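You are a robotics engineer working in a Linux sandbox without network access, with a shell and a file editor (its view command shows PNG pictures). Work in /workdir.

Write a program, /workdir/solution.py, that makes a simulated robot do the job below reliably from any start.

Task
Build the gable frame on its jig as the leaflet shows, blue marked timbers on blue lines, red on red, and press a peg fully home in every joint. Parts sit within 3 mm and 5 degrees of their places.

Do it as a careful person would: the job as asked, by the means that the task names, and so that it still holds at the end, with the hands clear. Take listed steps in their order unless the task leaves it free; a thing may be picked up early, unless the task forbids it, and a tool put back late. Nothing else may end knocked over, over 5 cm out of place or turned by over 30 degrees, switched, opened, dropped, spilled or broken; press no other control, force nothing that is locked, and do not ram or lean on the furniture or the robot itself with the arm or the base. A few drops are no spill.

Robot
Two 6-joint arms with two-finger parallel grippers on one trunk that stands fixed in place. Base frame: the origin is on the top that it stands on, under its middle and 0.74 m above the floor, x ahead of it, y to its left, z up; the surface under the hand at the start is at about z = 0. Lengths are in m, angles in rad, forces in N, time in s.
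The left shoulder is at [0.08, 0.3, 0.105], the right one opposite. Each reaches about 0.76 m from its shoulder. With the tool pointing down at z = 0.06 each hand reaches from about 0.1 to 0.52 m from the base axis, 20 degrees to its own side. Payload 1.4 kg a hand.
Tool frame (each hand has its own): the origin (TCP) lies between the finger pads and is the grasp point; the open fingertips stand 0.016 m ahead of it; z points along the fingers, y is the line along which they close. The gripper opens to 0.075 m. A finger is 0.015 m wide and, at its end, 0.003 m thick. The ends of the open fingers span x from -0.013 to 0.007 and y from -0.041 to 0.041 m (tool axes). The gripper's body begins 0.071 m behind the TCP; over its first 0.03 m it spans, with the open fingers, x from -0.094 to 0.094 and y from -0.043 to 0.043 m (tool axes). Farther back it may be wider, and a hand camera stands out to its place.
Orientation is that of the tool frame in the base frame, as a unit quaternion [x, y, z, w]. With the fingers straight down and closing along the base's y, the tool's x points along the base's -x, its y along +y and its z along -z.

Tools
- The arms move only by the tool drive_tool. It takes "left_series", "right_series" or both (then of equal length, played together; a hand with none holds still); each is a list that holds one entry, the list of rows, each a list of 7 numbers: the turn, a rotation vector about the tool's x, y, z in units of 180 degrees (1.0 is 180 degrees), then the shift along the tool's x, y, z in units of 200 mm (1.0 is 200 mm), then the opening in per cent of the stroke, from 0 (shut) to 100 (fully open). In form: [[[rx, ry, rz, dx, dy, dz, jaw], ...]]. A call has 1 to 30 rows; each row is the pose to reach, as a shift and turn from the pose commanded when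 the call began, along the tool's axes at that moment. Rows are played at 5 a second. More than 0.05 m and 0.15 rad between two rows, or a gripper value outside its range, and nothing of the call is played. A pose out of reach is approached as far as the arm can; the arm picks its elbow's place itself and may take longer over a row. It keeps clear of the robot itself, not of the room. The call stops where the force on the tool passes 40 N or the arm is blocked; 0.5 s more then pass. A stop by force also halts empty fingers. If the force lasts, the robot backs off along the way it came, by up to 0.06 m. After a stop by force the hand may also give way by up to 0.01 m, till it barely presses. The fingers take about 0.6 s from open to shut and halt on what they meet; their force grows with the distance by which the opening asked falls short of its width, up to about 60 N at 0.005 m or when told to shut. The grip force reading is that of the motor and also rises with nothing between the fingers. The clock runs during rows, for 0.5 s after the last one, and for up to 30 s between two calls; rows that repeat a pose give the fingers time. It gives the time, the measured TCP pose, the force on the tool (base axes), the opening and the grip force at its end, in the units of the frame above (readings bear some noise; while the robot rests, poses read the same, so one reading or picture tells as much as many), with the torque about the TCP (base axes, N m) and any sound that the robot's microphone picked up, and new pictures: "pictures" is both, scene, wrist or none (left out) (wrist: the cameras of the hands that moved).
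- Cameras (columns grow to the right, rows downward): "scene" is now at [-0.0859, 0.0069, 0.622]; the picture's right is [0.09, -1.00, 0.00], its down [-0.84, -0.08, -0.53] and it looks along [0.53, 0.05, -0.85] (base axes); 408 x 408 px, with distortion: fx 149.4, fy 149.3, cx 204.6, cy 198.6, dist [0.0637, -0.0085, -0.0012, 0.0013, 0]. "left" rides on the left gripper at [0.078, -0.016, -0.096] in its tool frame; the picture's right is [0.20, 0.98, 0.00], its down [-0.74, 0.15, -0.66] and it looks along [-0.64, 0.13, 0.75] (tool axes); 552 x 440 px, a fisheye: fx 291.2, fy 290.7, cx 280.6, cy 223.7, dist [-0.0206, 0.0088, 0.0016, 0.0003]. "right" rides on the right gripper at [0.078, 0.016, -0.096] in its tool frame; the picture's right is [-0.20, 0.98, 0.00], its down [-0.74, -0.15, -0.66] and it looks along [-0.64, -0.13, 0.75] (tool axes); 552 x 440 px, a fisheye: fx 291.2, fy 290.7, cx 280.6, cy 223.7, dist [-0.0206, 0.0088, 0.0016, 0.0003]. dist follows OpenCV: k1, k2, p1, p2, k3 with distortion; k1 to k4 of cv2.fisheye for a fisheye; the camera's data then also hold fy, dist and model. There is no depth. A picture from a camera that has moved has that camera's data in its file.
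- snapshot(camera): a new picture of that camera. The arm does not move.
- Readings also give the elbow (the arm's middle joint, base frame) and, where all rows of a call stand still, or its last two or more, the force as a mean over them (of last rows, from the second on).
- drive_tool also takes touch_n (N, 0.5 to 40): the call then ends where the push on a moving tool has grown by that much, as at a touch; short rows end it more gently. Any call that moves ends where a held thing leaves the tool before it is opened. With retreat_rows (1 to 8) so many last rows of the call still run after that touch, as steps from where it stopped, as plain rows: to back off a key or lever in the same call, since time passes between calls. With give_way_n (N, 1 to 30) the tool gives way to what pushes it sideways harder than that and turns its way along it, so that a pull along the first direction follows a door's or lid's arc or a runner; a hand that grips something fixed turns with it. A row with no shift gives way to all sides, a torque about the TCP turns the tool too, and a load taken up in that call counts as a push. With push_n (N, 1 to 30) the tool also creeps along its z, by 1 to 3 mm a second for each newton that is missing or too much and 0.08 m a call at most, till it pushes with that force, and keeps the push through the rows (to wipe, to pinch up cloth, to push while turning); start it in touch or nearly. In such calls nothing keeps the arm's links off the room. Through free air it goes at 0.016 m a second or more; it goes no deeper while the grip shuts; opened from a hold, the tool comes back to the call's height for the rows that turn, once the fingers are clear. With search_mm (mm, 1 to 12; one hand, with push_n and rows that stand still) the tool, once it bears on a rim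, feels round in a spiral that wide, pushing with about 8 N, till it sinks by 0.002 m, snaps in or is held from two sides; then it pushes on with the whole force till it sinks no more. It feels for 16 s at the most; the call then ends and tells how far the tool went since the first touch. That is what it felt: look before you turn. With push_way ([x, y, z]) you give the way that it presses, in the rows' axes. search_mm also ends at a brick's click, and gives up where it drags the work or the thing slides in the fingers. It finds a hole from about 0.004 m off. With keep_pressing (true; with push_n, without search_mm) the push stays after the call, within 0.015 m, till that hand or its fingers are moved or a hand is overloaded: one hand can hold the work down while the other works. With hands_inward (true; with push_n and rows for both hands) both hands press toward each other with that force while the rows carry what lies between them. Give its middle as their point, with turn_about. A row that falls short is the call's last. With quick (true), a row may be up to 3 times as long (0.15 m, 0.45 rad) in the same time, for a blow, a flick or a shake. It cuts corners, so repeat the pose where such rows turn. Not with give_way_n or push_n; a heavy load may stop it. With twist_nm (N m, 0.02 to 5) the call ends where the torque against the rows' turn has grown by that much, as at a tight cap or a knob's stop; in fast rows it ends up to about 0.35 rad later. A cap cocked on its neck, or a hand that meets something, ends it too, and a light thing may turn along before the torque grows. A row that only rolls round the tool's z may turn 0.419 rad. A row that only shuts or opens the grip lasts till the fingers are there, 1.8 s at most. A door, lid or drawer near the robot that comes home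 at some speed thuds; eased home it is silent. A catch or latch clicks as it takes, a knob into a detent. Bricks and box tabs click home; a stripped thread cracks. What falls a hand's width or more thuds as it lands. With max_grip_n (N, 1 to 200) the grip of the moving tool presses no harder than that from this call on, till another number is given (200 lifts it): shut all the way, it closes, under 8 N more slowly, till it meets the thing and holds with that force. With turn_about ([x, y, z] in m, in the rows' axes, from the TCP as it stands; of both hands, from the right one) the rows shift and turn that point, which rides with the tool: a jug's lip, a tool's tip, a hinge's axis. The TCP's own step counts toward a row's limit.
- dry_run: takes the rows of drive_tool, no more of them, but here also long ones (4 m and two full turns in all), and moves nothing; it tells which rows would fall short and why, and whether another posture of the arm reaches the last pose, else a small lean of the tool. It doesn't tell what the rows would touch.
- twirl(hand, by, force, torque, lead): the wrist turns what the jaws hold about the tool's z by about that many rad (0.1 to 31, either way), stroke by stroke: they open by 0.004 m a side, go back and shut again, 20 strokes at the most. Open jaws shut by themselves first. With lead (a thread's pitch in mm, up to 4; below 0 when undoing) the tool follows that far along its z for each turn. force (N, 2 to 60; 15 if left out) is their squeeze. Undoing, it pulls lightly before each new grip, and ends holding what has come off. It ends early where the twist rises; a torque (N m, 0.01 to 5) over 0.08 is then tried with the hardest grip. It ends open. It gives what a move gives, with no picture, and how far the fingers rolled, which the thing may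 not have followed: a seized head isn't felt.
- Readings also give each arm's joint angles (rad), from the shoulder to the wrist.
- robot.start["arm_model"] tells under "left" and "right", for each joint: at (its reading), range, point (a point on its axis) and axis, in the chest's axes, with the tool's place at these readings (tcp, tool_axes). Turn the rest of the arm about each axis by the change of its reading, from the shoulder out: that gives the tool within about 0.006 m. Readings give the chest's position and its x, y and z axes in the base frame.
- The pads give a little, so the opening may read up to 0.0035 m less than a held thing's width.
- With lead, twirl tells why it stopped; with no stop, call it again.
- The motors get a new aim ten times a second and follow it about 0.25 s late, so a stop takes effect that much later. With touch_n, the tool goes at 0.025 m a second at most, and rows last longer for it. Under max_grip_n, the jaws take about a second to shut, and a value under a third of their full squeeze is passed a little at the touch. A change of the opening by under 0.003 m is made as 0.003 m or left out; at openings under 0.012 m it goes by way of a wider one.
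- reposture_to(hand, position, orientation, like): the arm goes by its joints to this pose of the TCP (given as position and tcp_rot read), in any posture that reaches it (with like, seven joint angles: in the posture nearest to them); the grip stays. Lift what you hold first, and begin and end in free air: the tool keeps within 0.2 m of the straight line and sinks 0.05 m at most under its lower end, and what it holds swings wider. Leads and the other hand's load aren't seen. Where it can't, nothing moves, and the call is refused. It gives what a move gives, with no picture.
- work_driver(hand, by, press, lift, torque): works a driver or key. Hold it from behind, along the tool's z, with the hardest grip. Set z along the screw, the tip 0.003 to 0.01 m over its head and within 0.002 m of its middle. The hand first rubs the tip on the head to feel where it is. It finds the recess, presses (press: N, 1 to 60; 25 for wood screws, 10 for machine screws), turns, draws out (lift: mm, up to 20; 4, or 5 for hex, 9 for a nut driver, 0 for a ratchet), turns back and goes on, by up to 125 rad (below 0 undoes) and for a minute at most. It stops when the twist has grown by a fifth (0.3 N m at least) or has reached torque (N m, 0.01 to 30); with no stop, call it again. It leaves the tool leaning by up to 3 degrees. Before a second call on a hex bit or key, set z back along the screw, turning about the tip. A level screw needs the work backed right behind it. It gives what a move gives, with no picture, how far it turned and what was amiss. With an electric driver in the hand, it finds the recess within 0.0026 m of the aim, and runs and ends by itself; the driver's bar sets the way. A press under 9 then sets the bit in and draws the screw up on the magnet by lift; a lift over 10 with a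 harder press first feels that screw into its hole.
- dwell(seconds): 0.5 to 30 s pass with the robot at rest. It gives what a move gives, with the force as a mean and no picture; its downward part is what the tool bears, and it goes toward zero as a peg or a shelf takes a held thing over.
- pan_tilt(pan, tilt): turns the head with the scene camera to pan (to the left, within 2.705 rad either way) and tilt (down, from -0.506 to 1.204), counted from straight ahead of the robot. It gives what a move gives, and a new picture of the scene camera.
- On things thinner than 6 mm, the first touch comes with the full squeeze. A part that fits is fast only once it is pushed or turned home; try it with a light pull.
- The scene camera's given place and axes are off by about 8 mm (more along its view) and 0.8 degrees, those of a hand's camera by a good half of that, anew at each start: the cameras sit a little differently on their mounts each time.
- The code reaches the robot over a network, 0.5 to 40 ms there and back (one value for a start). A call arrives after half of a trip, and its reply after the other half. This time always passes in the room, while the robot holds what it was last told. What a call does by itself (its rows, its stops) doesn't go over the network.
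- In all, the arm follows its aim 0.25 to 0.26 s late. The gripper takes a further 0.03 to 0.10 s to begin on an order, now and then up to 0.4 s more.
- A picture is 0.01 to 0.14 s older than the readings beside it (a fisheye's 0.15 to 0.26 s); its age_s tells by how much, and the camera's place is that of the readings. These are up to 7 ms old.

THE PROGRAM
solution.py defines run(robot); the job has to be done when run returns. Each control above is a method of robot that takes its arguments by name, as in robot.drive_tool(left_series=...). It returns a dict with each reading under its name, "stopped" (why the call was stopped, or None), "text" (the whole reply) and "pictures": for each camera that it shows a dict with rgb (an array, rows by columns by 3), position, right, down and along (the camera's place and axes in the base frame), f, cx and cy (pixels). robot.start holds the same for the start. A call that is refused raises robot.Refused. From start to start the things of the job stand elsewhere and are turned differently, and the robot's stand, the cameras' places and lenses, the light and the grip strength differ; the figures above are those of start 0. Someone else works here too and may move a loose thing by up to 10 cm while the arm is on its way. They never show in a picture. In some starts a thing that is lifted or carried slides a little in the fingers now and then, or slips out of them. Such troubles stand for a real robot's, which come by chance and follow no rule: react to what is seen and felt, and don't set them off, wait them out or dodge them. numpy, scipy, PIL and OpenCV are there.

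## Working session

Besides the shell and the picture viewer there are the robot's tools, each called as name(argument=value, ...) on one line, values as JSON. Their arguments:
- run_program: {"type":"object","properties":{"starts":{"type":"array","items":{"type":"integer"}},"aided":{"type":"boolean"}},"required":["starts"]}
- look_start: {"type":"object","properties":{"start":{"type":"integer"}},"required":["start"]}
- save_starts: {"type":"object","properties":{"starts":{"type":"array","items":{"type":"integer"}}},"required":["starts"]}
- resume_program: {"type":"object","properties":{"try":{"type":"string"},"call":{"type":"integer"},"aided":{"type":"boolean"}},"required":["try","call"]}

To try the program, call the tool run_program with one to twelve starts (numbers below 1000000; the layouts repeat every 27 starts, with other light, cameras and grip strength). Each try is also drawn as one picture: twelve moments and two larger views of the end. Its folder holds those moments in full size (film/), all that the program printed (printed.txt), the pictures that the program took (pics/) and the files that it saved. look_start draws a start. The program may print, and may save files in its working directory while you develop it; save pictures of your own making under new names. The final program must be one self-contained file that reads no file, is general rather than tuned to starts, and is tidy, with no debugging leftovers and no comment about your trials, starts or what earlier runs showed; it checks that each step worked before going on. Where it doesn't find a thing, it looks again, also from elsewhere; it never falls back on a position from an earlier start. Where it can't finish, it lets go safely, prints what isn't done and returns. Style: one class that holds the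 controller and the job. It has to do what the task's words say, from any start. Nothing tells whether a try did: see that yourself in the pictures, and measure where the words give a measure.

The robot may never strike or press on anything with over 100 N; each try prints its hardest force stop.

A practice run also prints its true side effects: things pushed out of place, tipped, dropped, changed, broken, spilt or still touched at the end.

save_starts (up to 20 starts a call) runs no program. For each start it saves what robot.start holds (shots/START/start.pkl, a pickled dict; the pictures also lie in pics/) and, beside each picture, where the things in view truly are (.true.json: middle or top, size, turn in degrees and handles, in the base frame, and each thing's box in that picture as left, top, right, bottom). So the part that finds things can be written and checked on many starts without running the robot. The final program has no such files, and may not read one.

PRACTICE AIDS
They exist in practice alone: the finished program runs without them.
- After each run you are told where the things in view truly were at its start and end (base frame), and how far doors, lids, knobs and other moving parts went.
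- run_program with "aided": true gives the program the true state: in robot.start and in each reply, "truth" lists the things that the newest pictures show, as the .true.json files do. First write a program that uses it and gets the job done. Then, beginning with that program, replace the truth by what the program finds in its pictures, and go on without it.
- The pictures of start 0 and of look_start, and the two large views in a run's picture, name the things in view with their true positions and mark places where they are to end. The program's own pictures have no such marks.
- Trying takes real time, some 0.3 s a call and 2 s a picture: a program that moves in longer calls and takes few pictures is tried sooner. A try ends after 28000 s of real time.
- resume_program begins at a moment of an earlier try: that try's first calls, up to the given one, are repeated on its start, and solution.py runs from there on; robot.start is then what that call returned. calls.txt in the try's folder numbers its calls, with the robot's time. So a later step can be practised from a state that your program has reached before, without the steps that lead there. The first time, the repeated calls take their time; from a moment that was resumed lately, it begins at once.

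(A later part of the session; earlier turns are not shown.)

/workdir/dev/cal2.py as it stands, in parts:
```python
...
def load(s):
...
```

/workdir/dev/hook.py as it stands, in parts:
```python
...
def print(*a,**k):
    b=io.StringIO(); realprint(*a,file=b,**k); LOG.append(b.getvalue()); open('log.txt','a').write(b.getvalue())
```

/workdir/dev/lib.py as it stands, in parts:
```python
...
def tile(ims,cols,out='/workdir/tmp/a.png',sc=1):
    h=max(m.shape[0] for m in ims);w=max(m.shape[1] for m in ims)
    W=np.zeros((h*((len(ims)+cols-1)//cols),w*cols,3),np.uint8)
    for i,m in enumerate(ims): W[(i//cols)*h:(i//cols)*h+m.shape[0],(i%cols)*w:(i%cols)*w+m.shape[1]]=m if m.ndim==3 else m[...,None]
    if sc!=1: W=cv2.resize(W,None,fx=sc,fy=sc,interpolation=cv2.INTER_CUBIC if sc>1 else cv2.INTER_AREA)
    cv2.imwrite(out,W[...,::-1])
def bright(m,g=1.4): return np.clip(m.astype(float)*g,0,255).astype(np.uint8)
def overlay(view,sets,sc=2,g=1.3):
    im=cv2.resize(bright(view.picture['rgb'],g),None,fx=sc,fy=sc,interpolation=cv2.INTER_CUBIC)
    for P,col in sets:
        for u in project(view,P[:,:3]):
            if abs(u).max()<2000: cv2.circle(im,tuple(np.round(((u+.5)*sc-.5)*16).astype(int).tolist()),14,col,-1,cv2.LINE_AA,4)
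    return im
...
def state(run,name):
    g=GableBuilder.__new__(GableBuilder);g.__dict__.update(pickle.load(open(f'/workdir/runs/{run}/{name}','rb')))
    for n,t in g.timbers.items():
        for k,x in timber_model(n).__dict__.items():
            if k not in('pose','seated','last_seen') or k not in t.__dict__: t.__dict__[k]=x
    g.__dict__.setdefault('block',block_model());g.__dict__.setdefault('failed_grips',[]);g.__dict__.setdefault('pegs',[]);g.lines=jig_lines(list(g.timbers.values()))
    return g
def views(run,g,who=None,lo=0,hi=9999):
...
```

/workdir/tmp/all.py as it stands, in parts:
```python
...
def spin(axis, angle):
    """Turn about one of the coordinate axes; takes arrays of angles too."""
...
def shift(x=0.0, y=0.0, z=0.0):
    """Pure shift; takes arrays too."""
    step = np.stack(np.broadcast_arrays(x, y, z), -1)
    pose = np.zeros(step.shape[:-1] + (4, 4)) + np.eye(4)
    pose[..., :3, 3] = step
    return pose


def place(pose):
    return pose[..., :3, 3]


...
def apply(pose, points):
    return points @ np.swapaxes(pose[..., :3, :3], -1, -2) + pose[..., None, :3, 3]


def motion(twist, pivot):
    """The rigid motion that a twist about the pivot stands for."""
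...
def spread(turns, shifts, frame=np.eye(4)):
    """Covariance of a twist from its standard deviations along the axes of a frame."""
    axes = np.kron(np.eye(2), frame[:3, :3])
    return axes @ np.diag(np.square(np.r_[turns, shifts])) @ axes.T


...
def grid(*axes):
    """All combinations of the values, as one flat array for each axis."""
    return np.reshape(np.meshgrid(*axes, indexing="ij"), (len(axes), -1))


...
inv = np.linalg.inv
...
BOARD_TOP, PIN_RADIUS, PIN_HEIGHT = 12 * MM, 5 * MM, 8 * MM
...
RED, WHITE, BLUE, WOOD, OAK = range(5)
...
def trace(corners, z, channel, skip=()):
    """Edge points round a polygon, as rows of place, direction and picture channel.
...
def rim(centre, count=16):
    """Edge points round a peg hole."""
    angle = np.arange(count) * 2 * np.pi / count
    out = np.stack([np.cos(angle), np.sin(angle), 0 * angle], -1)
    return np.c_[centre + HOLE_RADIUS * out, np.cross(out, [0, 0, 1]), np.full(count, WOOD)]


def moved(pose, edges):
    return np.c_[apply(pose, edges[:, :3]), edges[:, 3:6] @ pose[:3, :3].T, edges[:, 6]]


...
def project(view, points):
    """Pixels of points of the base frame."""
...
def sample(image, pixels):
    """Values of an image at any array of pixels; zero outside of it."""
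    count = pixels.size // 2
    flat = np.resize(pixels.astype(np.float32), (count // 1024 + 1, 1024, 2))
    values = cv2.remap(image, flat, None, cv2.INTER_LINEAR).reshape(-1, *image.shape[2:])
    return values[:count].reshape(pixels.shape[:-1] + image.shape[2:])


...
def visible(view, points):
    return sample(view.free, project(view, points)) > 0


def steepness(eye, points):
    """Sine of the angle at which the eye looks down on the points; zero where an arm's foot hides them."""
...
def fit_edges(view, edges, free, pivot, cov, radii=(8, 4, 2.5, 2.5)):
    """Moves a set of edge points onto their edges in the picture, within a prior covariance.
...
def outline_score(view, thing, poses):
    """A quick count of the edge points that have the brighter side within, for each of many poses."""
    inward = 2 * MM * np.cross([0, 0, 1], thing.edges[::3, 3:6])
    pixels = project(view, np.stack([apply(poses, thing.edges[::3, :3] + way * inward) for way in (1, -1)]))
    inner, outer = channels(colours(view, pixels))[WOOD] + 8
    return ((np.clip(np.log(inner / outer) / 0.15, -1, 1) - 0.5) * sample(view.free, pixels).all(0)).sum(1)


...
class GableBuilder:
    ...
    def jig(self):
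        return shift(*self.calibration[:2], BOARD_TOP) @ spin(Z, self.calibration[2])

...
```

```bash
cd /workdir && cat src/i_pegs.py; cat dev/hook.py dev/x3.py dev/x9.py dev/lib.py dev/build.sh
```

```text
    # ---- taking up pegs

    @staticmethod
    def peg_grips(width):
        """Tool poses in a lying peg's frame for its shank, its head or its ends, what speaks against each,
        and which of them leave the head free for the other hand."""
        ends, shank = width == HEAD + SHANK, width == 2 * SHANK_RADIUS
        turn, tilt, lean, clear, other = grid((0, np.pi), np.linspace(-0.6, 0.6, 9), (0, -0.2, 0.2, -0.4, 0.4),
                                              (0.5 * MM, 3 * MM), [0] if shank else (0, -1, 1))
        tools = (spin(Y, np.pi / 2) @ spin(Z, turn + (np.pi / 2 if ends else 0.3 * other)) @ spin(X, lean)
                 @ spin(Y, tilt) @ shift(MM + 3 * MM * other * ends, 0, -FINGERTIP))
        points = apply(tools, finger_points([width + PEG_ROOM]))
        depth = HEAD_RADIUS - clear - points[..., 0].max(1)
        beside, above = (np.where(points[..., 0] + depth[:, None] > -reach, points[..., 2], 1).min(1)
                         for reach in (HEAD_RADIUS + MM, 24 * MM))
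        along = 3.5 * MM - beside if shank else (SHANK * ends - HEAD) / 2
        costs = ((6 * MM - depth) / (3 * MM))**2 + other**2 + 2 * ends
        keep = depth > -3 * MM
        return (shift(depth, 0, along) @ tools)[keep], costs[keep], (shank & (beside - above < 2.6 * MM))[keep]

    @staticmethod
    def head_grip(tilt):
        """A peg's pose in the tool frame when the fingers hold its head from behind, with the tip tilted toward the camera."""
        return shift(-1.5 * MM, 0, FINGERTIP) @ spin(Y, tilt) @ shift(z=5 * MM + 7 * MM * np.abs(np.sin(tilt)))

    def plan_head_grip(self, arm, poses, reliefs, tilts=HEAD_TILTS):
        """For each pose of a standing peg and each tilt, the least cost of holding its head, and the turn for that."""
        turns = np.arange(0, 2 * np.pi, 0.1)
        tools = poses[:, None, None] @ spin(Z, turns) @ inv(self.head_grip(np.array(tilts)))[:, None]
        bend, roll = np.moveaxis(np.nan_to_num(self.joints(arm, tools)[..., 4:]), -1, 0)
        costs = self.costs(arm, tools, [2 * HEAD_RADIUS + PEG_ROOM], reliefs) + 4 * bend**2 + roll**2 / 2
        return costs.min(-1) + (np.array(tilts) / 0.4)**2, turns[costs.argmin(-1)]

    def plan_peg(self, peg):
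        """The best grip on a peg: cost, arm, tool pose in the peg's frame, width, and whether it leads on to a joint."""
        reliefs, plans = self.widened(peg), []
        for arm in (self.right, self.left):
            if standing(peg):
                homes = np.array([self.home(joint) for joint in ([peg.joint] if peg.joint else self.open_joints())])
                costs, turns = self.plan_head_grip(arm, np.r_[peg.pose[None], homes], reliefs)
                total = costs[0] + costs[1:].min(0)
                tool = spin(Z, turns[0, total.argmin()]) @ inv(self.head_grip(HEAD_TILTS[total.argmin()]))
                plans.append((total.min(), arm, tool, 2 * HEAD_RADIUS, True))
                continue
            for width in (2 * SHANK_RADIUS, 2 * HEAD_RADIUS, HEAD + SHANK):
                tools, costs, handy = self.peg_grips(width)
                handy &= arm is self.right
                total = self.costs(arm, peg.pose @ tools, [width, width + PEG_ROOM], reliefs) + costs + 5 * ~handy
                plans.append((total.min(), arm, tools[total.argmin()], width, handy[total.argmin()]))
        return min(plans, key=lambda plan: plan[0])

    def pick_peg(self, arm, peg, tool, width):
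        """Takes up a peg with the tool at this pose in the peg's frame."""
        planned = peg.pose
        view = self.reach_for(arm, planned @ tool)
        self.review(view)
        self.lose(peg, place(planned))
        self.add_pegs([new for new in self.detect_pegs([view], place(planned)) if new.score > 0.62])
        same = [new for new in self.pegs if not new.joint and norm(spine(new.pose) - spine(planned)).max() < 7 * MM]
        if not same:
            raise Trouble("a peg has moved")
        peg, arm.opening = same[0], width + PEG_ROOM
        view = self.steer(arm, view, shift(z=0.018) @ peg.pose @ tool, pace=0.008, look=True)
        if not standing(peg):
            peg.pose = fit_peg(view, peg.pose, spread([0.003, 0.003, 0.05], [MM, MM, 0.1 * MM])).pose
        tool = shift(z=0 if standing(peg) else -1.5 * MM) @ peg.pose @ tool
        self.steer(arm, view, tool, pace=0.005)
        self.grasp(arm, peg, inv(tool) @ peg.pose, width)
        self.lift(arm)
        print('   picked', self.robot.n, round(float(peg.score), 2), arm.width)

    def lay_handy(self, arm):
        """Lays the held peg down where the right hand gets a good grip on its shank."""
        reliefs, (tools, costs, handy) = self.widened(arm.held), self.peg_grips(2 * SHANK_RADIUS)
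        poses = self.free_spots(arm.held, reliefs, spin(Y, np.pi / 2))
        total = self.costs(arm, poses @ inv(arm.grip), [arm.width + PEG_ROOM], reliefs)
        total += 3 * norm(place(poses) - place(self.tool(arm)))
        total += self.costs(self.right, poses[:, None] @ tools[np.argsort(costs + 99 * ~handy)[:3]], [2 * SHANK_RADIUS + PEG_ROOM], reliefs).min(1)
        if np.isinf(total.min()):
            raise Trouble("there is no handy place for a peg")
        self.lay_down(arm, poses[total.argmin()])

    def arm_error(self, view):
        """Where the jig and the frame show the tool to be, in the frame of the tool as it is reckoned."""
        with contextlib.suppress(Trouble):
            self.localise(view)
        return inv(self.tool(view.arm)) @ self.view_tool(view)

    def hand_over(self, tilt):
        """The right hand holds out a peg by its shank, the left one takes it by the head, and the right camera measures that."""
        left, right, grip = self.left, self.right, self.head_grip(tilt)
        across = unit(np.cross(right.grip[:3, 2], [0, 0, 1]))
        right.grip[:3, :2] = np.c_[np.cross(across, right.grip[:3, 2]), across]
        meeting = forward("right", HANDOVER) @ shift(7 * MM, 0, 10 * MM) @ spin(Y, -np.pi / 2)
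        right_error = self.arm_error(self.travel(right, meeting @ inv(right.grip), look=True))
        self.check_hold(right)
        left.opening, tool = 0.026, self.tool(right) @ right_error @ right.grip @ spin(Z, np.pi / 2) @ inv(grip)
        self.travel(left, tool @ shift(z=-APPROACH))
        view = self.move(left, tool @ shift(z=-0.02), pace=0.008, look=True)
        left_error = self.arm_error(view)
        self.steer(left, view, tool, pace=0.006)
        if self.shut(left, 2 * HEAD_RADIUS):
            left.held, left.grip, right.held = right.held, grip, None
            view, tool = self.set_opening(right, 0.04, look=True), self.tool(left) @ left_error
            view.pose = self.tool(right) @ right_error @ self.mount(right)
            view.free = hide(view, view.free, [apply(tool, solid) for solid in gripper_solids(left.width)], 1)
            fit = fit_peg(view, tool @ grip, spread([0.01, 0.02, 0.01], [2 * MM, 0.1 * MM, 2.5 * MM], tool), SHANK_OUTLINE)
            print('   across', self.robot.n, fit.count, round(fit.share, 2), (place(inv(tool @ grip) @ fit.pose) * 1e3).round(1))
            if fit.share > 0.55:
                left.grip = inv(tool) @ fit.pose
        else:
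            self.set_opening(left, 0.03)
        self.move(left, self.tool(left, left.want) @ shift(z=-APPROACH), pace=0.012)
        if left.held is None:
            raise Trouble("the left hand missed a peg")

    # ---- driving pegs home

    def open_joints(self):
        return [joint for joint in JOINTS if joint not in [peg.joint for peg in self.pegs]]

    def home(self, joint):
        """The pose of a peg that is home in a joint."""
        return shift(*self.hole(joint[1], joint[0])) @ DOWN

    def measure_peg(self, view, doubt):
        """Measures how a peg that is held by the head sits in the fingers, save for its distance from the camera."""
        arm, tool = view.arm, self.view_tool(view)
        axes = tool.copy()
        axes[:3, 2] = unit(apply(tool @ arm.grip, TIP[None])[0] - place(view.pose))
        axes[:3, 0] = unit(np.cross(axes[:3, 1], axes[:3, 2]))
        fit = fit_peg(view, tool @ arm.grip, spread([0.003] * 3, [doubt, doubt / 2, 0.01 * MM], axes), SHANK_OUTLINE)
        if fit.share > 0.7:
            arm.grip = inv(tool) @ fit.pose
        print('    measured', fit.count, round(fit.share, 2), (apply(arm.grip, TIP[None])[0] * 1e3).round(1))

    def peg_error(self, view, doubt=0):
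        """Adds to the view the held peg's tip, how far that is off its hole, and how high over its home.

        With a doubt (m), the peg is first measured in the fingers."""
        self.check_hold(view.arm)
        if doubt:
            self.measure_peg(view, doubt)
        view.tip = apply(self.view_tool(self.localise(view)) @ view.arm.grip, TIP[None])[0]
        miss = view.tip - apply(self.home(view.arm.held.joint), TIP[None])[0]
        view.off, view.high = norm(miss[:2]), miss[2]
        print('    ', self.robot.n, (miss * 1e3).round(1))
        return view

    def slide_on_ray(self, view, way, length):
        """Corrects the held peg's distance from the camera, so that its tip goes so far this way."""
        ray = unit(view.tip - place(view.pose))
        view.arm.grip = shift(*length / (ray @ way) * ray @ self.view_tool(view)[:3, :3]) @ view.arm.grip

    def enter_hole(self, arm, turn):
        """Steers the held peg's tip into its hole; where it lands on the rim, that tells its distance from the camera."""
        def goal(high):
            return shift(z=high) @ self.home(arm.held.joint) @ spin(Z, turn) @ inv(arm.grip)

        self.park(self.other(arm))
        view = self.travel(arm, goal(SHANK + 0.02), look=True)
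        for attempt in range(9):
            self.peg_error(view, 1.5 * MM)
            for _ in range(4 if attempt else 3):
                view = self.steer(arm, view, goal(SHANK + (5 if attempt else 6) * MM), pace=0.006, look=True)
                if self.peg_error(view, 0.4 * MM).off < MM:
                    break
            self.steer(arm, view, goal(SHANK - 6 * MM), pace=0.004, push=(place(arm.grip), 2))
            self.bear(arm, apply(arm.grip, TIP[None])[0], 16)
            view = self.peg_error(self.ease(arm, look=True))
            hidden = sample(view.oak, project(view, view.tip + [[0, 0, MM]]))[0] < 0.5
            print('    tip', sample(view.oak, project(view, view.tip + [[0, 0, MM]])))
            if hidden and view.high < SHANK - 2 * MM and view.off < 5 * MM:
                way = unit((view.tip - place(view.pose)) * (1, 1, 0))
                self.slide_on_ray(view, way, (place(goal(0) @ arm.grip) - view.tip) @ way)
                print('   entered', attempt, (apply(arm.grip, TIP[None])[0] * 1e3).round(1))
                return
            self.slide_on_ray(view, np.eye(3)[Z], 0.75 * np.clip(SHANK - view.high, -5 * MM, 5 * MM))
            view = self.move(arm, shift(z=0.016) @ self.tool(arm), pace=0.008, look=True)
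        raise Trouble("a peg does not find its hole")

    def press_peg(self, arm):
        """Presses the held peg home, works the timbers into line where it sticks, lets go and looks how it sits."""
        peg, tip = arm.held, apply(arm.grip, TIP[None])[0]
        for attempt in range(3):
            if attempt:
                self.wiggle(arm, tip, np.diag([0.05, 0.05, 0]), 3 + 0.7 * (attempt + peg.presses), 4)
            with contextlib.suppress(Trouble):  # the robot ends a press that is too much for its joints
                self.bear(arm, tip, 26)
                if attempt or peg.presses:
                    self.wiggle(arm, tip, np.diag([0.03, 0.03, 0]), 2, 26)
                    self.bear(arm, tip, 34)
            if self.peg_error(self.ease(arm, look=True)).high < 3 * MM:
                break
        print('  clearance', -apply(inv(arm.grip), finger_points([0]))[:, 2].max() * 1e3)
        view = self.leave_peg(arm, look=True)
        peg.presses += 1
        peg.seated = self.standing_out(view, peg) < (0.8 + 0.4 * peg.presses) * MM or peg.presses > 5

    def leave_peg(self, arm, **options):
        """Lets go of a peg that stands in its joint."""
        peg = arm.held
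        view = self.let_go(arm, 2 * HEAD_RADIUS + PEG_ROOM, **options)
        peg.pose = self.home(peg.joint)
        self.pegs.append(peg)
        return view

    def standing_out(self, view, peg):
        """Measures how far a peg stands out of its joint."""
        self.localise(view)
        home = self.home(peg.joint)
        fit = fit_peg(view, shift(z=4 * MM) @ home, spread([0.005] * 3, [0.2 * MM, 0.2 * MM, 5 * MM]), HEAD_OUTLINE)
        oak = sample(view.oak, project(view, spine(home)[:5])).mean()
        print('  checked', self.robot.n, fit.count, round(fit.share, 2), oak.round(2), ((place(fit.pose) - place(home)) * 1e3).round(1))
        if oak < 0.3 and fit.share < 0.6:
            self.lose(peg, place(home))
            raise Trouble("a peg is not in its joint")
        peg.pose = fit.pose
        return peg.pose[2, 3] - home[2, 3]

    def regrip(self, arm, peg, tool):
        """Takes a peg that stands in its joint by the head."""
        view = self.reach_for(arm, peg.pose @ tool)
        self.standing_out(view, peg)
        arm.opening = 2 * HEAD_RADIUS + PEG_ROOM
        view = self.localise(self.steer(arm, view, shift(z=0.02) @ peg.pose @ tool, pace=0.008, look=True))
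        view = self.localise(self.steer(arm, view, shift(z=2 * MM) @ peg.pose @ tool, pace=0.005, look=True))
        self.grasp(arm, peg, inv(self.view_tool(view)) @ peg.pose, 2 * HEAD_RADIUS)

    def place_peg(self):
        """Brings one more peg home."""
        done = len(self.seated_pegs())
        while len(self.seated_pegs()) == done:
            plans = [(self.plan_peg(peg), peg) for peg in self.pegs if not peg.seated]
            (cost, arm, tool, width, handy), peg = min(plans, key=lambda plan: plan[0][0] - 20 * standing(plan[1]))
            print('peg', self.robot.n, round(cost, 1), arm.hand, width, handy, place(peg.pose) * 1e3, inv(tool)[:3, 2])
            if np.isinf(cost):
                raise Trouble("no grip suits a peg")
            if peg.joint:
                self.regrip(arm, peg, tool)
                self.press_peg(arm)
                continue
            upright_peg = standing(peg)
            self.pick_peg(arm, peg, tool, width)
            if upright_peg:
                joints, tilts = self.open_joints(), [np.arcsin(arm.grip[0, 2])]
            elif handy:
                joints, tilts, arm = self.open_joints()[:1], HEAD_TILTS, self.left
            else:
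                self.lay_handy(arm)
                continue
            costs, turns = self.plan_head_grip(arm, np.array([self.home(joint) for joint in joints]), self.widened(None), tilts)
            joint, tilt = np.unravel_index(costs.argmin(), costs.shape)
            print('   joint', joints[joint], tilts[tilt], costs.min().round(1), 'nominal', apply(self.head_grip(tilts[tilt]), TIP[None])[0] * 1e3)
            if arm.held is None:
                self.hand_over(tilts[tilt])
            arm.held.joint = joints[joint]
            self.enter_hole(arm, turns[joint, tilt])
            self.press_peg(arm)


# ======== DEV HOOK ========
import pickle, time, os, traceback
np.set_printoptions(precision=3,suppress=True,linewidth=200)
class Tap:
    def __init__(s,r): s.r=r; s.start=r.start; s.Refused=r.Refused; s.n=0; s.calls=[]
    def __getattr__(s,k):
        f=getattr(s.r,k)
        def call(**a):
            res=f(**a); s.n+=1
            if res.get('stopped') or 'out of reach' in res['text'] or 'short' in res['text']: print('   !',s.n,k,res.get('stopped'),[l[:200] for l in res['text'].split('\n') if 'reach' in l or 'short' in l])
            for l in res['text'].split('\n'):
                if 'sound' in l.lower() or 'microphone' in l.lower(): print('   ~',s.n,l[:150])
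            return res
        return call
def dump(g,name):
    st={k:v for k,v in g.__dict__.items() if k not in('robot','reply')}
    pickle.dump(st,open(name,'wb'))
def hooked(robot,state=None):
    os.makedirs('v',exist_ok=True); cv2.setNumThreads(0)
    if state:
        s=int(os.getcwd().split('start')[1].split('_')[0]); state=state.format(s)
        g=GableBuilder(SimpleNamespace(start=pickle.load(open(f'/workdir/shots/{s}/start.pkl','rb'))))
        st=pickle.load(open('/workdir/runs/'+state,'rb'))
        for new,old in zip(g.arms,st['arms']):
            for k,x in new.__dict__.items(): old.__dict__.setdefault(k,x)
        fresh=g.timbers
        for n,t in st['timbers'].items():
            for k,x in fresh[n].__dict__.items():
                if k not in('pose','seated','last_seen') or k not in t.__dict__: t.__dict__[k]=x
        for p in st['pegs']: p.__dict__.setdefault('joint',None); p.__dict__.setdefault('presses',0)
        st.pop('lines'); g.__dict__.update(st); g.robot=Tap(robot); g.reply=robot.start
    else: g=GableBuilder(Tap(robot))
    mk=g.make_view
    def make_view(arm,picture):
        v=mk(arm,picture); g.last_view=None
        d=dict(hand=arm.hand,pose=v.pose.copy(),cov=v.cov,q=arm.q,aim=arm.aim,width=arm.width,n=g.robot.n,who=[f.name for f in traceback.extract_stack()[-7:-1]],
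               picture={k:x for k,x in picture.items() if k!='rgb'},png=cv2.imencode('.png',picture['rgb'])[1],held=getattr(arm.held,'name',None),grip=arm.grip,truth=g.reply.get('truth'))
        pickle.dump(d,open(f'v/{g.robot.n:04d}.pkl','wb')); return v
    g.__class__.make_view0=g.__class__.make_view
    object.__setattr__(g,'make_view',make_view)
    return g
_dump=dump
def dump(g,name):
    st={k:v for k,v in g.__dict__.items() if k not in('robot','reply','make_view')}
    pickle.dump(st,open(name,'wb')); print('saved',name,'at call',g.robot.n,'clock',g.reply['clock'],'cpu',round(time.process_time()))
import builtins, io
LOG=[]; realprint=builtins.print
def print(*a,**k):
    b=io.StringIO(); realprint(*a,file=b,**k); LOG.append(b.getvalue()); open('log.txt','a').write(b.getvalue())
def run(robot):
    g=hooked(robot)
    try:
        for arm in g.arms: g.calibrate(arm)
        g.take_stock(); print([t.name for t in g.things() if t.pose is None],[round(float(p.score),2) for p in g.pegs]); dump(g,'survey.pkl')
        for i,t in enumerate(g.timbers.values()):
            g.persist(g.fit_timber,t,tries=4)
            dump(g,f't{i}.pkl')
    except Trouble as e: pass
    realprint(''.join(l[:140].strip()+'\n' for l in LOG if 'TROUBLE' in l or '~' in l), [l for l in LOG if 'seated' in l][-1:])
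def run(robot):
    g=hooked(robot,'015_start{}/t7.pkl'); g.take(robot.start)
    g.pegs=sorted(g.pegs,key=lambda p:-p.score)[:11]
    try:
        for i in range(11):
            g.persist(g.place_peg,tries=3); dump(g,f'p{i}.pkl')
    except Trouble as e: print('GAVE UP',e)
    realprint(''.join(l[:140].strip()+'\n' for l in LOG if 'TROUBLE' in l or '~' in l or '!' in l or 'GAVE' in l),len(g.seated_pegs()))
import pickle, sys, json, glob, os, time
open('/workdir/tmp/all.py','w').write(''.join(open(f).read() for f in sorted(glob.glob('/workdir/src/*.py'))));exec(compile(open('/workdir/tmp/all.py').read(),'/workdir/tmp/all.py','exec'))
np.set_printoptions(precision=3,suppress=True,linewidth=170)
def oldpics(run,tag=None):
    L=pickle.load(open(f'/workdir/runs/{run}/log.pkl','rb'));out=[];last=None
    for t,res,c in L:
        if 'clock' in res: last=res
        if res.get('pictures') and (tag is None or t==tag):
            for cam,p in res['pictures'].items(): p['cam']=cam;p['res']=last;p['cmd']=c;p['tag']=t;out.append(p)
    return out
def tile(ims,cols,out='/workdir/tmp/a.png',sc=1):
    h=max(m.shape[0] for m in ims);w=max(m.shape[1] for m in ims)
    W=np.zeros((h*((len(ims)+cols-1)//cols),w*cols,3),np.uint8)
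    for i,m in enumerate(ims): W[(i//cols)*h:(i//cols)*h+m.shape[0],(i%cols)*w:(i%cols)*w+m.shape[1]]=m if m.ndim==3 else m[...,None]
    if sc!=1: W=cv2.resize(W,None,fx=sc,fy=sc,interpolation=cv2.INTER_CUBIC if sc>1 else cv2.INTER_AREA)
    cv2.imwrite(out,W[...,::-1])
def bright(m,g=1.4): return np.clip(m.astype(float)*g,0,255).astype(np.uint8)
def overlay(view,sets,sc=2,g=1.3):
    im=cv2.resize(bright(view.picture['rgb'],g),None,fx=sc,fy=sc,interpolation=cv2.INTER_CUBIC)
    for P,col in sets:
        for u in project(view,P[:,:3]):
            if abs(u).max()<2000: cv2.circle(im,tuple(np.round(((u+.5)*sc-.5)*16).astype(int).tolist()),14,col,-1,cv2.LINE_AA,4)
    return im
def truth(s):
    seen={}
    for c in ['scene','left','right']:
        for t in json.load(open(f'/workdir/shots/{s}/pics/000_{c}.true.json'))['things']:
            seen[(t['name'],tuple(t['centre']))]=t
    return list(seen.values())
def readpose(res,h):
    T=shift(*res[h+'_position']);T[:3,:3]=Rotation.from_quat(res[h+'_tcp_rot']).as_matrix();return T
def offline(run):
    s=int(run.split('start')[1]); st=pickle.load(open(f'/workdir/shots/{s}/start.pkl','rb'))
    return GableBuilder(SimpleNamespace(start=st))
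def oldview(g,p):
    h=p['cam'];arm=g.left if h=='left' else g.right
    arm.q=inverse(h,readpose(p['res'],h));T=shift(*p['cmd'][h][0]);T[:3,:3]=p['cmd'][h][1];arm.aim=inverse(h,T);arm.width=p['res'][h+'_grip_width']
    return g.make_view(arm,p)
def tname(n): return n.replace(' marked','')
def state(run,name):
    g=GableBuilder.__new__(GableBuilder);g.__dict__.update(pickle.load(open(f'/workdir/runs/{run}/{name}','rb')))
    for n,t in g.timbers.items():
        for k,x in timber_model(n).__dict__.items():
            if k not in('pose','seated','last_seen') or k not in t.__dict__: t.__dict__[k]=x
    g.__dict__.setdefault('block',block_model());g.__dict__.setdefault('failed_grips',[]);g.__dict__.setdefault('pegs',[]);g.lines=jig_lines(list(g.timbers.values()))
    return g
def views(run,g,who=None,lo=0,hi=9999):
    out=[]
    for f in sorted(glob.glob(f'/workdir/runs/{run}/v/*.pkl')):
        if not lo<=int(f[-8:-4])<=hi: continue
        d=pickle.load(open(f,'rb'))
        if who and who not in d['who']: continue
        d['picture']['rgb']=cv2.imdecode(d.pop('png'),1);v=SimpleNamespace(**d);v.keys=None;v.arm=g.left if v.hand=='left' else g.right
        v.free=g.free_pixels(v,g.view_tool(v),v.width);v.oak=oak_map(v.picture['rgb'],np.percentile(v.arm.board_tints,60,0)) if getattr(v.arm,'board_tints',None) else None;out.append(v)
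    return out
#!/bin/bash
# build.sh [experiment file]: without an argument, the clean solution
cd /workdir; if [ -z "$1" ]; then cat src/*.py > solution.py; else cat src/*.py dev/hook.py $1 > solution.py; fi
python3 -c "import ast;ast.parse(open('solution.py').read())" && wc -l solution.py
```

```bash
cd /workdir && python3 - <<'E'
import json,glob,collections
names=collections.Counter()
for s in range(20):
    for c in ['scene','left','right']:
        for t in json.load(open(f'shots/{s}/pics/000_{c}.true.json'))['things']: names[t['name']]+=1
print(names)
d=json.load(open('shots/3/pics/000_scene.true.json'));print(d.keys());print([t for t in d['things'] if 'peg' not in t['name']][:2])
E
cat tmp/t31.py; cat tmp/t49.py
```

```text
Counter({'oak peg': 480, 'tie beam': 60, 'collar beam': 60, 'blue marked post': 60, 'blue marked brace': 60, 'blue marked rafter': 60, 'red marked post': 60, 'red marked rafter': 60, 'red marked brace': 57, 'peg block': 3})
dict_keys(['time_s', 'things'])
[{'name': 'tie beam', 'centre': [0.345, 0.332, 0.01], 'size': [0.37, 0.022, 0.02], 'yaw': -4.0, 'tilt': 0, 'foot_top_z': [0.0, 0.02], 'box': [139, 153, 168, 216]}, {'name': 'collar beam', 'centre': [0.248, 0.523, 0.01], 'size': [0.209, 0.022, 0.02], 'yaw': 18.0, 'tilt': 0, 'foot_top_z': [0.0, 0.02], 'box': [100, 184, 110, 214]}]
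exec(open('/workdir/dev/lib.py').read())
for s in (0,2,3,4,5,6,7,8,11,12,13):
    g=state(f'008_start{s}','survey.pkl');g.pegs=sorted(g.pegs,key=lambda p:-p.score)[:11];out=[]
    for p in g.pegs: p.joint=None;p.pose=p.pose@shift(z=-MM)
    for t in g.timbers.values(): t.pose=g.jig@t.seat;t.seated=True
    for p in g.pegs:
        c,arm,tool,w,handy=g.plan_peg(p);loc=place(inv(g.jig)@p.pose)
        near=min(outside(t.outline,apply(inv(t.pose),spine(p.pose))).min() for t in g.timbers.values())
        if c>4.5 or near<.015: out.append(f'{c:.1f}{arm.hand[0]}{w*1e3:.0f} at {(place(p.pose)*1e3).round().astype(int)} jig {(loc[:2]*1e3).round().astype(int)} seat{near*1e3:.0f}')
    print(s,len(g.pegs),' | '.join(out))
exec(open('/workdir/dev/lib.py').read())
ims=[]
for s,xy in ((3,(525,-58)),(7,(309,-263)),(11,(668,-246)),(2,(664,-153))):
    run=f'008_start{s}';g=state(run,'survey.pkl');V=views(run,g)
    p=min(g.pegs,key=lambda p:norm(place(p.pose)[:2]*1e3-xy));print(s,p.score,p.pose[:3,2],(inv(g.jig)@p.pose)[:3,2],place(inv(g.jig)@p.pose), place(inv(g.block.pose)@p.pose),(inv(g.block.pose)@p.pose)[:3,2])
    for v in g.best_views(V,place(p.pose),2):
        im=overlay(v,[(silhouette(v,p.pose),(0,255,0))],2,1.3);c=np.clip((project(v,place(p.pose))*2).astype(int),[190,190],[1104-190,880-190])
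        im=im[c[1]-190:c[1]+190,c[0]-190:c[0]+190].copy();cv2.putText(im,f'{s}:{v.n}',(5,20),0,.7,(255,255,0),2);ims.append(im)
tile(ims,4)
```

View /workdir/tmp/a.png

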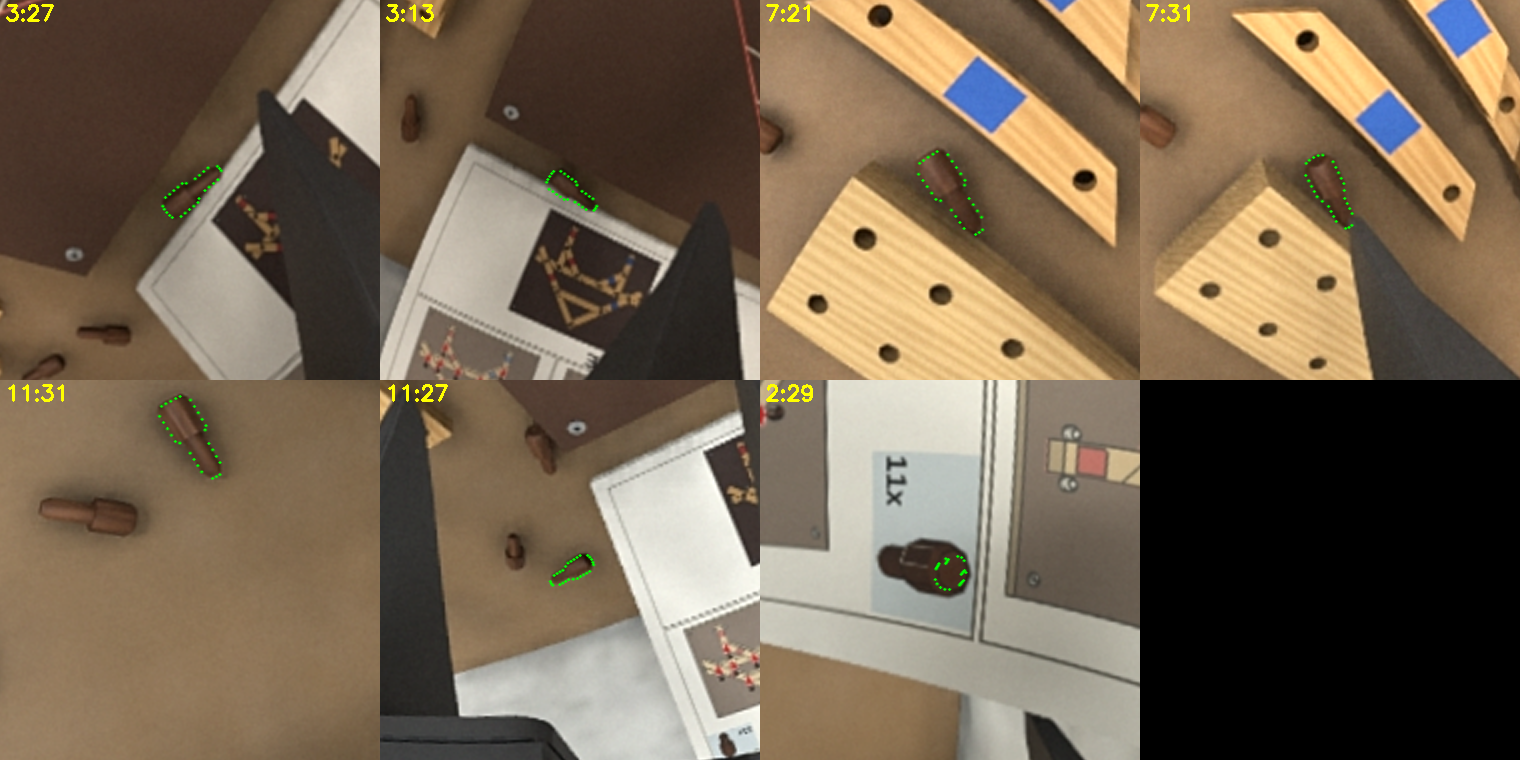

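```bash
cd /workdir && cat > tmp/t50.py <<'E'
exec(open('/workdir/dev/lib.py').read())
ims=[]
for s in (0,2,3,4,5,6,7,8,11,12,13):
    run=f'008_start{s}';g=state(run,'survey.pkl');V=views(run,g)
    row=[]
    for y0 in (-0.21,0.21):
        spot=apply(g.jig,np.array([[0.215,y0,-0.012]]))[0]
        vs=[v for v in V if visible(v,spot+5*rim(0,8)[:,:3]).all() and (inv(g.jig)@v.pose)[0,3]<0.2]
        vs.sort(key=lambda v:-steepness(place(v.pose),spot))
        xs,ys=np.meshgrid(np.arange(0.27,0.17,-0.0005),np.arange(y0+0.05,y0-0.05,-0.0005),indexing='ij')
        P=apply(g.jig,np.dstack([xs,ys,0*xs-0.012]))
        im=bright(sample(vs[0].picture['rgb'],project(vs[0],P)),1.3) if vs else np.zeros((200,200,3),np.uint8)
        for x in (0.2,0.22): im[int(round((0.27-x)/0.0005)),::4]=(0,255,0)
        for y in (0.2,0.22): im[::4,int(round((y0+0.05-y*np.sign(y0))/0.0005))]=(0,255,0)
        cv2.putText(im,f'{s}',(5,20),0,.7,(255,255,0),2);row.append(im)
    ims+=row[::-1]
    print(s,g.calibration[:3])
tile(ims,8)
E
python3 tmp/t50.py
```

```text
0 [0.359 0.085 0.016]
2 [0.262 0.083 0.017]
3 [ 0.313  0.076 -0.003]
4 [0.359 0.079 0.004]
5 [ 0.369  0.023 -0.028]
6 [0.364 0.082 0.009]
7 [0.379 0.082 0.007]
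8 [0.364 0.086 0.015]
11 [ 0.372  0.023 -0.013]
12 [0.362 0.085 0.016]
13 [0.364 0.08  0.005]
```

View /workdir/tmp/a.png

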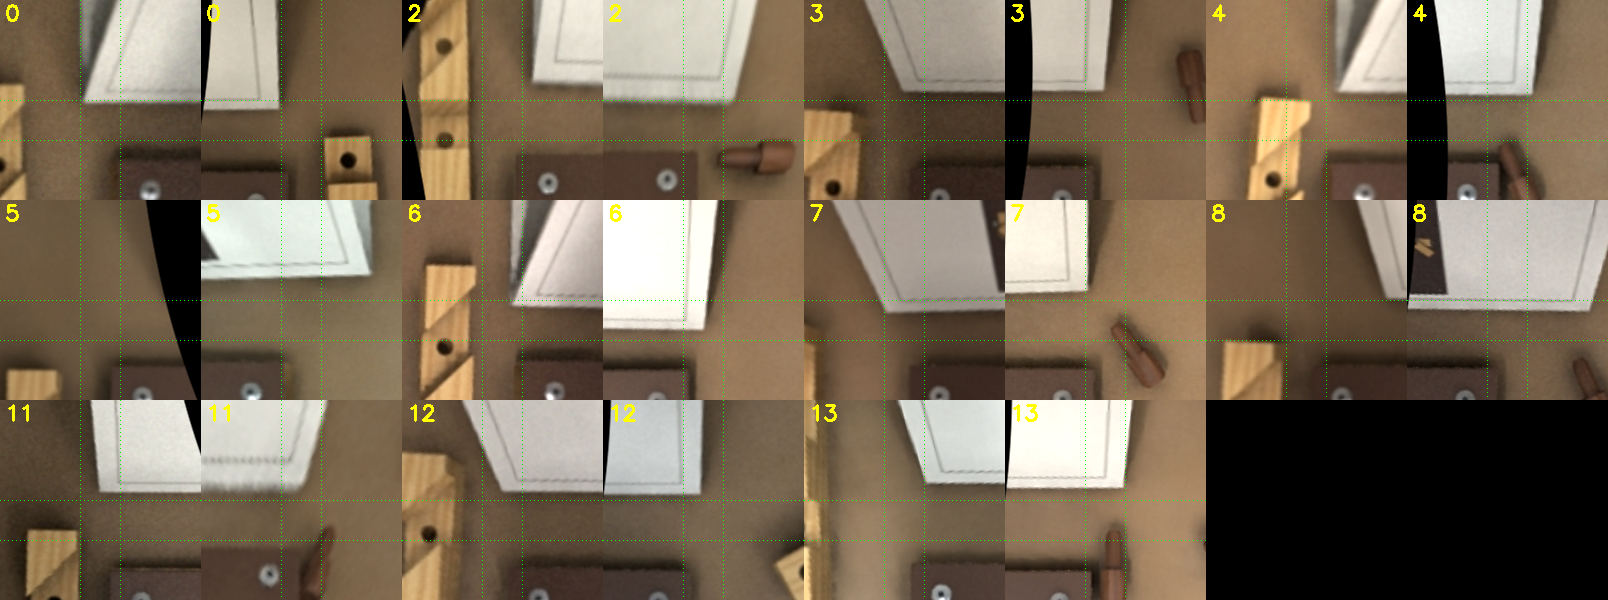

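```bash
cd /workdir && cat > tmp/t51.py <<'E'
exec(open('/workdir/dev/lib.py').read())
from scipy.optimize import minimize
ims=[]
def sheet(w,h):
    outline=np.array([(0,-w/2),(h,-w/2),(h,w/2),(0,w/2)])
    return SimpleNamespace(edges=trace(outline,0,WOOD))
for s in (0,2,3,5,6,8,11):
    run=f'008_start{s}';g=state(run,'survey.pkl');V=views(run,g)
    V=[v for v in V if 'survey' in v.who]
    th=sheet(0.42,0.297)
    x,y,t=grid(np.arange(0.195,0.245,0.003),np.arange(-0.05,0.05,0.003),np.arange(-0.05,0.051,0.0125))
    poses=g.jig@shift(x,y,-BOARD_TOP)@spin(Z,t)@spin(Y,-np.radians(63))
    t0=time.time();sc=sum(outline_score(v,th,poses) for v in V);b=sc.argmax();print(s,len(V),x[b],y[b],t[b],sc[b],np.median(sc),time.time()-t0)
    out=[]
    for v in V:
        f=fit_edges(v,moved(poses[b],th.edges),v.free,place(poses[b]),spread([.03]*3,[.003]*3),(8,5,3,2.5))
        if f.count>60:
            P=inv(g.jig)@f.motion@poses[b];out.append((f.count,round(f.share,2),(place(P)*1e3).round().tolist(),round(np.degrees(np.arcsin(P[2,0])),1)))
    print('   ',out)
    if s in(0,5,8):
        for v in sorted(V,key=lambda v:-visible(v,apply(poses[b],th.edges[:,:3])).sum())[:3]: ims.append(overlay(v,[(apply(poses[b],th.edges[:,:3]),(0,255,0))],1,1))
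tile(ims,3)
E
python3 tmp/t51.py
```

```text
0 24 0.21900000000000003 0.01000000000000005 0.012499999999999983 78.743546 -74.60437 7.110355615615845
    [(67, 0.91, [217.0, 10.0, -11.0], np.float64(62.9)), (75, 1.0, [219.0, 9.0, -11.0], np.float64(61.6)), (129, 0.96, [217.0, 9.0, -9.0], np.float64(61.9)), (65, 1.0, [218.0, 11.0, -13.0], np.float64(62.1)), (123, 1.0, [219.0, 8.0, -11.0], np.float64(62.1)), (61, 0.86, [213.0, 2.0, -14.0], np.float64(61.0))]
2 24 0.22500000000000003 -0.01399999999999997 -0.012500000000000011 63.807007 -82.313644 5.588016748428345
    [(123, 1.0, [224.0, -14.0, -13.0], np.float64(61.9)), (92, 1.0, [224.0, -15.0, -12.0], np.float64(60.9))]
3 23 0.22800000000000004 0.0010000000000000425 -0.012500000000000011 56.42014 -46.478985 5.55600380897522
    [(72, 1.0, [229.0, 2.0, -9.0], np.float64(62.7)), (81, 0.99, [227.0, 1.0, -12.0], np.float64(61.6)), (61, 1.0, [227.0, -1.0, -12.0], np.float64(61.9))]
5 23 0.22800000000000004 -0.03499999999999999 0.02499999999999998 46.96751 -44.556797 6.3483428955078125
    [(79, 1.0, [225.0, -31.0, -10.0], np.float64(62.7)), (98, 0.98, [227.0, -35.0, -11.0], np.float64(62.7)), (129, 1.0, [227.0, -34.0, -11.0], np.float64(62.5))]
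6 24 0.21300000000000002 -0.00199999999999996 -0.012500000000000011 96.95238 -66.7054 5.394879579544067
    [(91, 1.0, [210.0, 0.0, -13.0], np.float64(63.2)), (75, 1.0, [212.0, -3.0, -13.0], np.float64(61.6)), (101, 0.98, [212.0, -4.0, -10.0], np.float64(62.4)), (120, 1.0, [212.0, -3.0, -10.0], np.float64(62.1)), (118, 1.0, [213.0, -5.0, -12.0], np.float64(61.2))]
8 21 0.21900000000000003 -0.040999999999999995 -0.012500000000000011 54.520573 -44.1995 5.410110950469971
    [(77, 0.99, [218.0, -39.0, -11.0], np.float64(62.1)), (94, 1.0, [220.0, -41.0, -11.0], np.float64(62.6)), (67, 1.0, [219.0, -41.0, -13.0], np.float64(62.6))]
11 23 0.22500000000000003 0.0010000000000000425 -1.3877787807814457e-17 61.896362 -37.949127 5.778279066085815
    [(91, 1.0, [224.0, 3.0, -10.0], np.float64(61.8)), (89, 1.0, [226.0, 2.0, -10.0], np.float64(61.9))]
```

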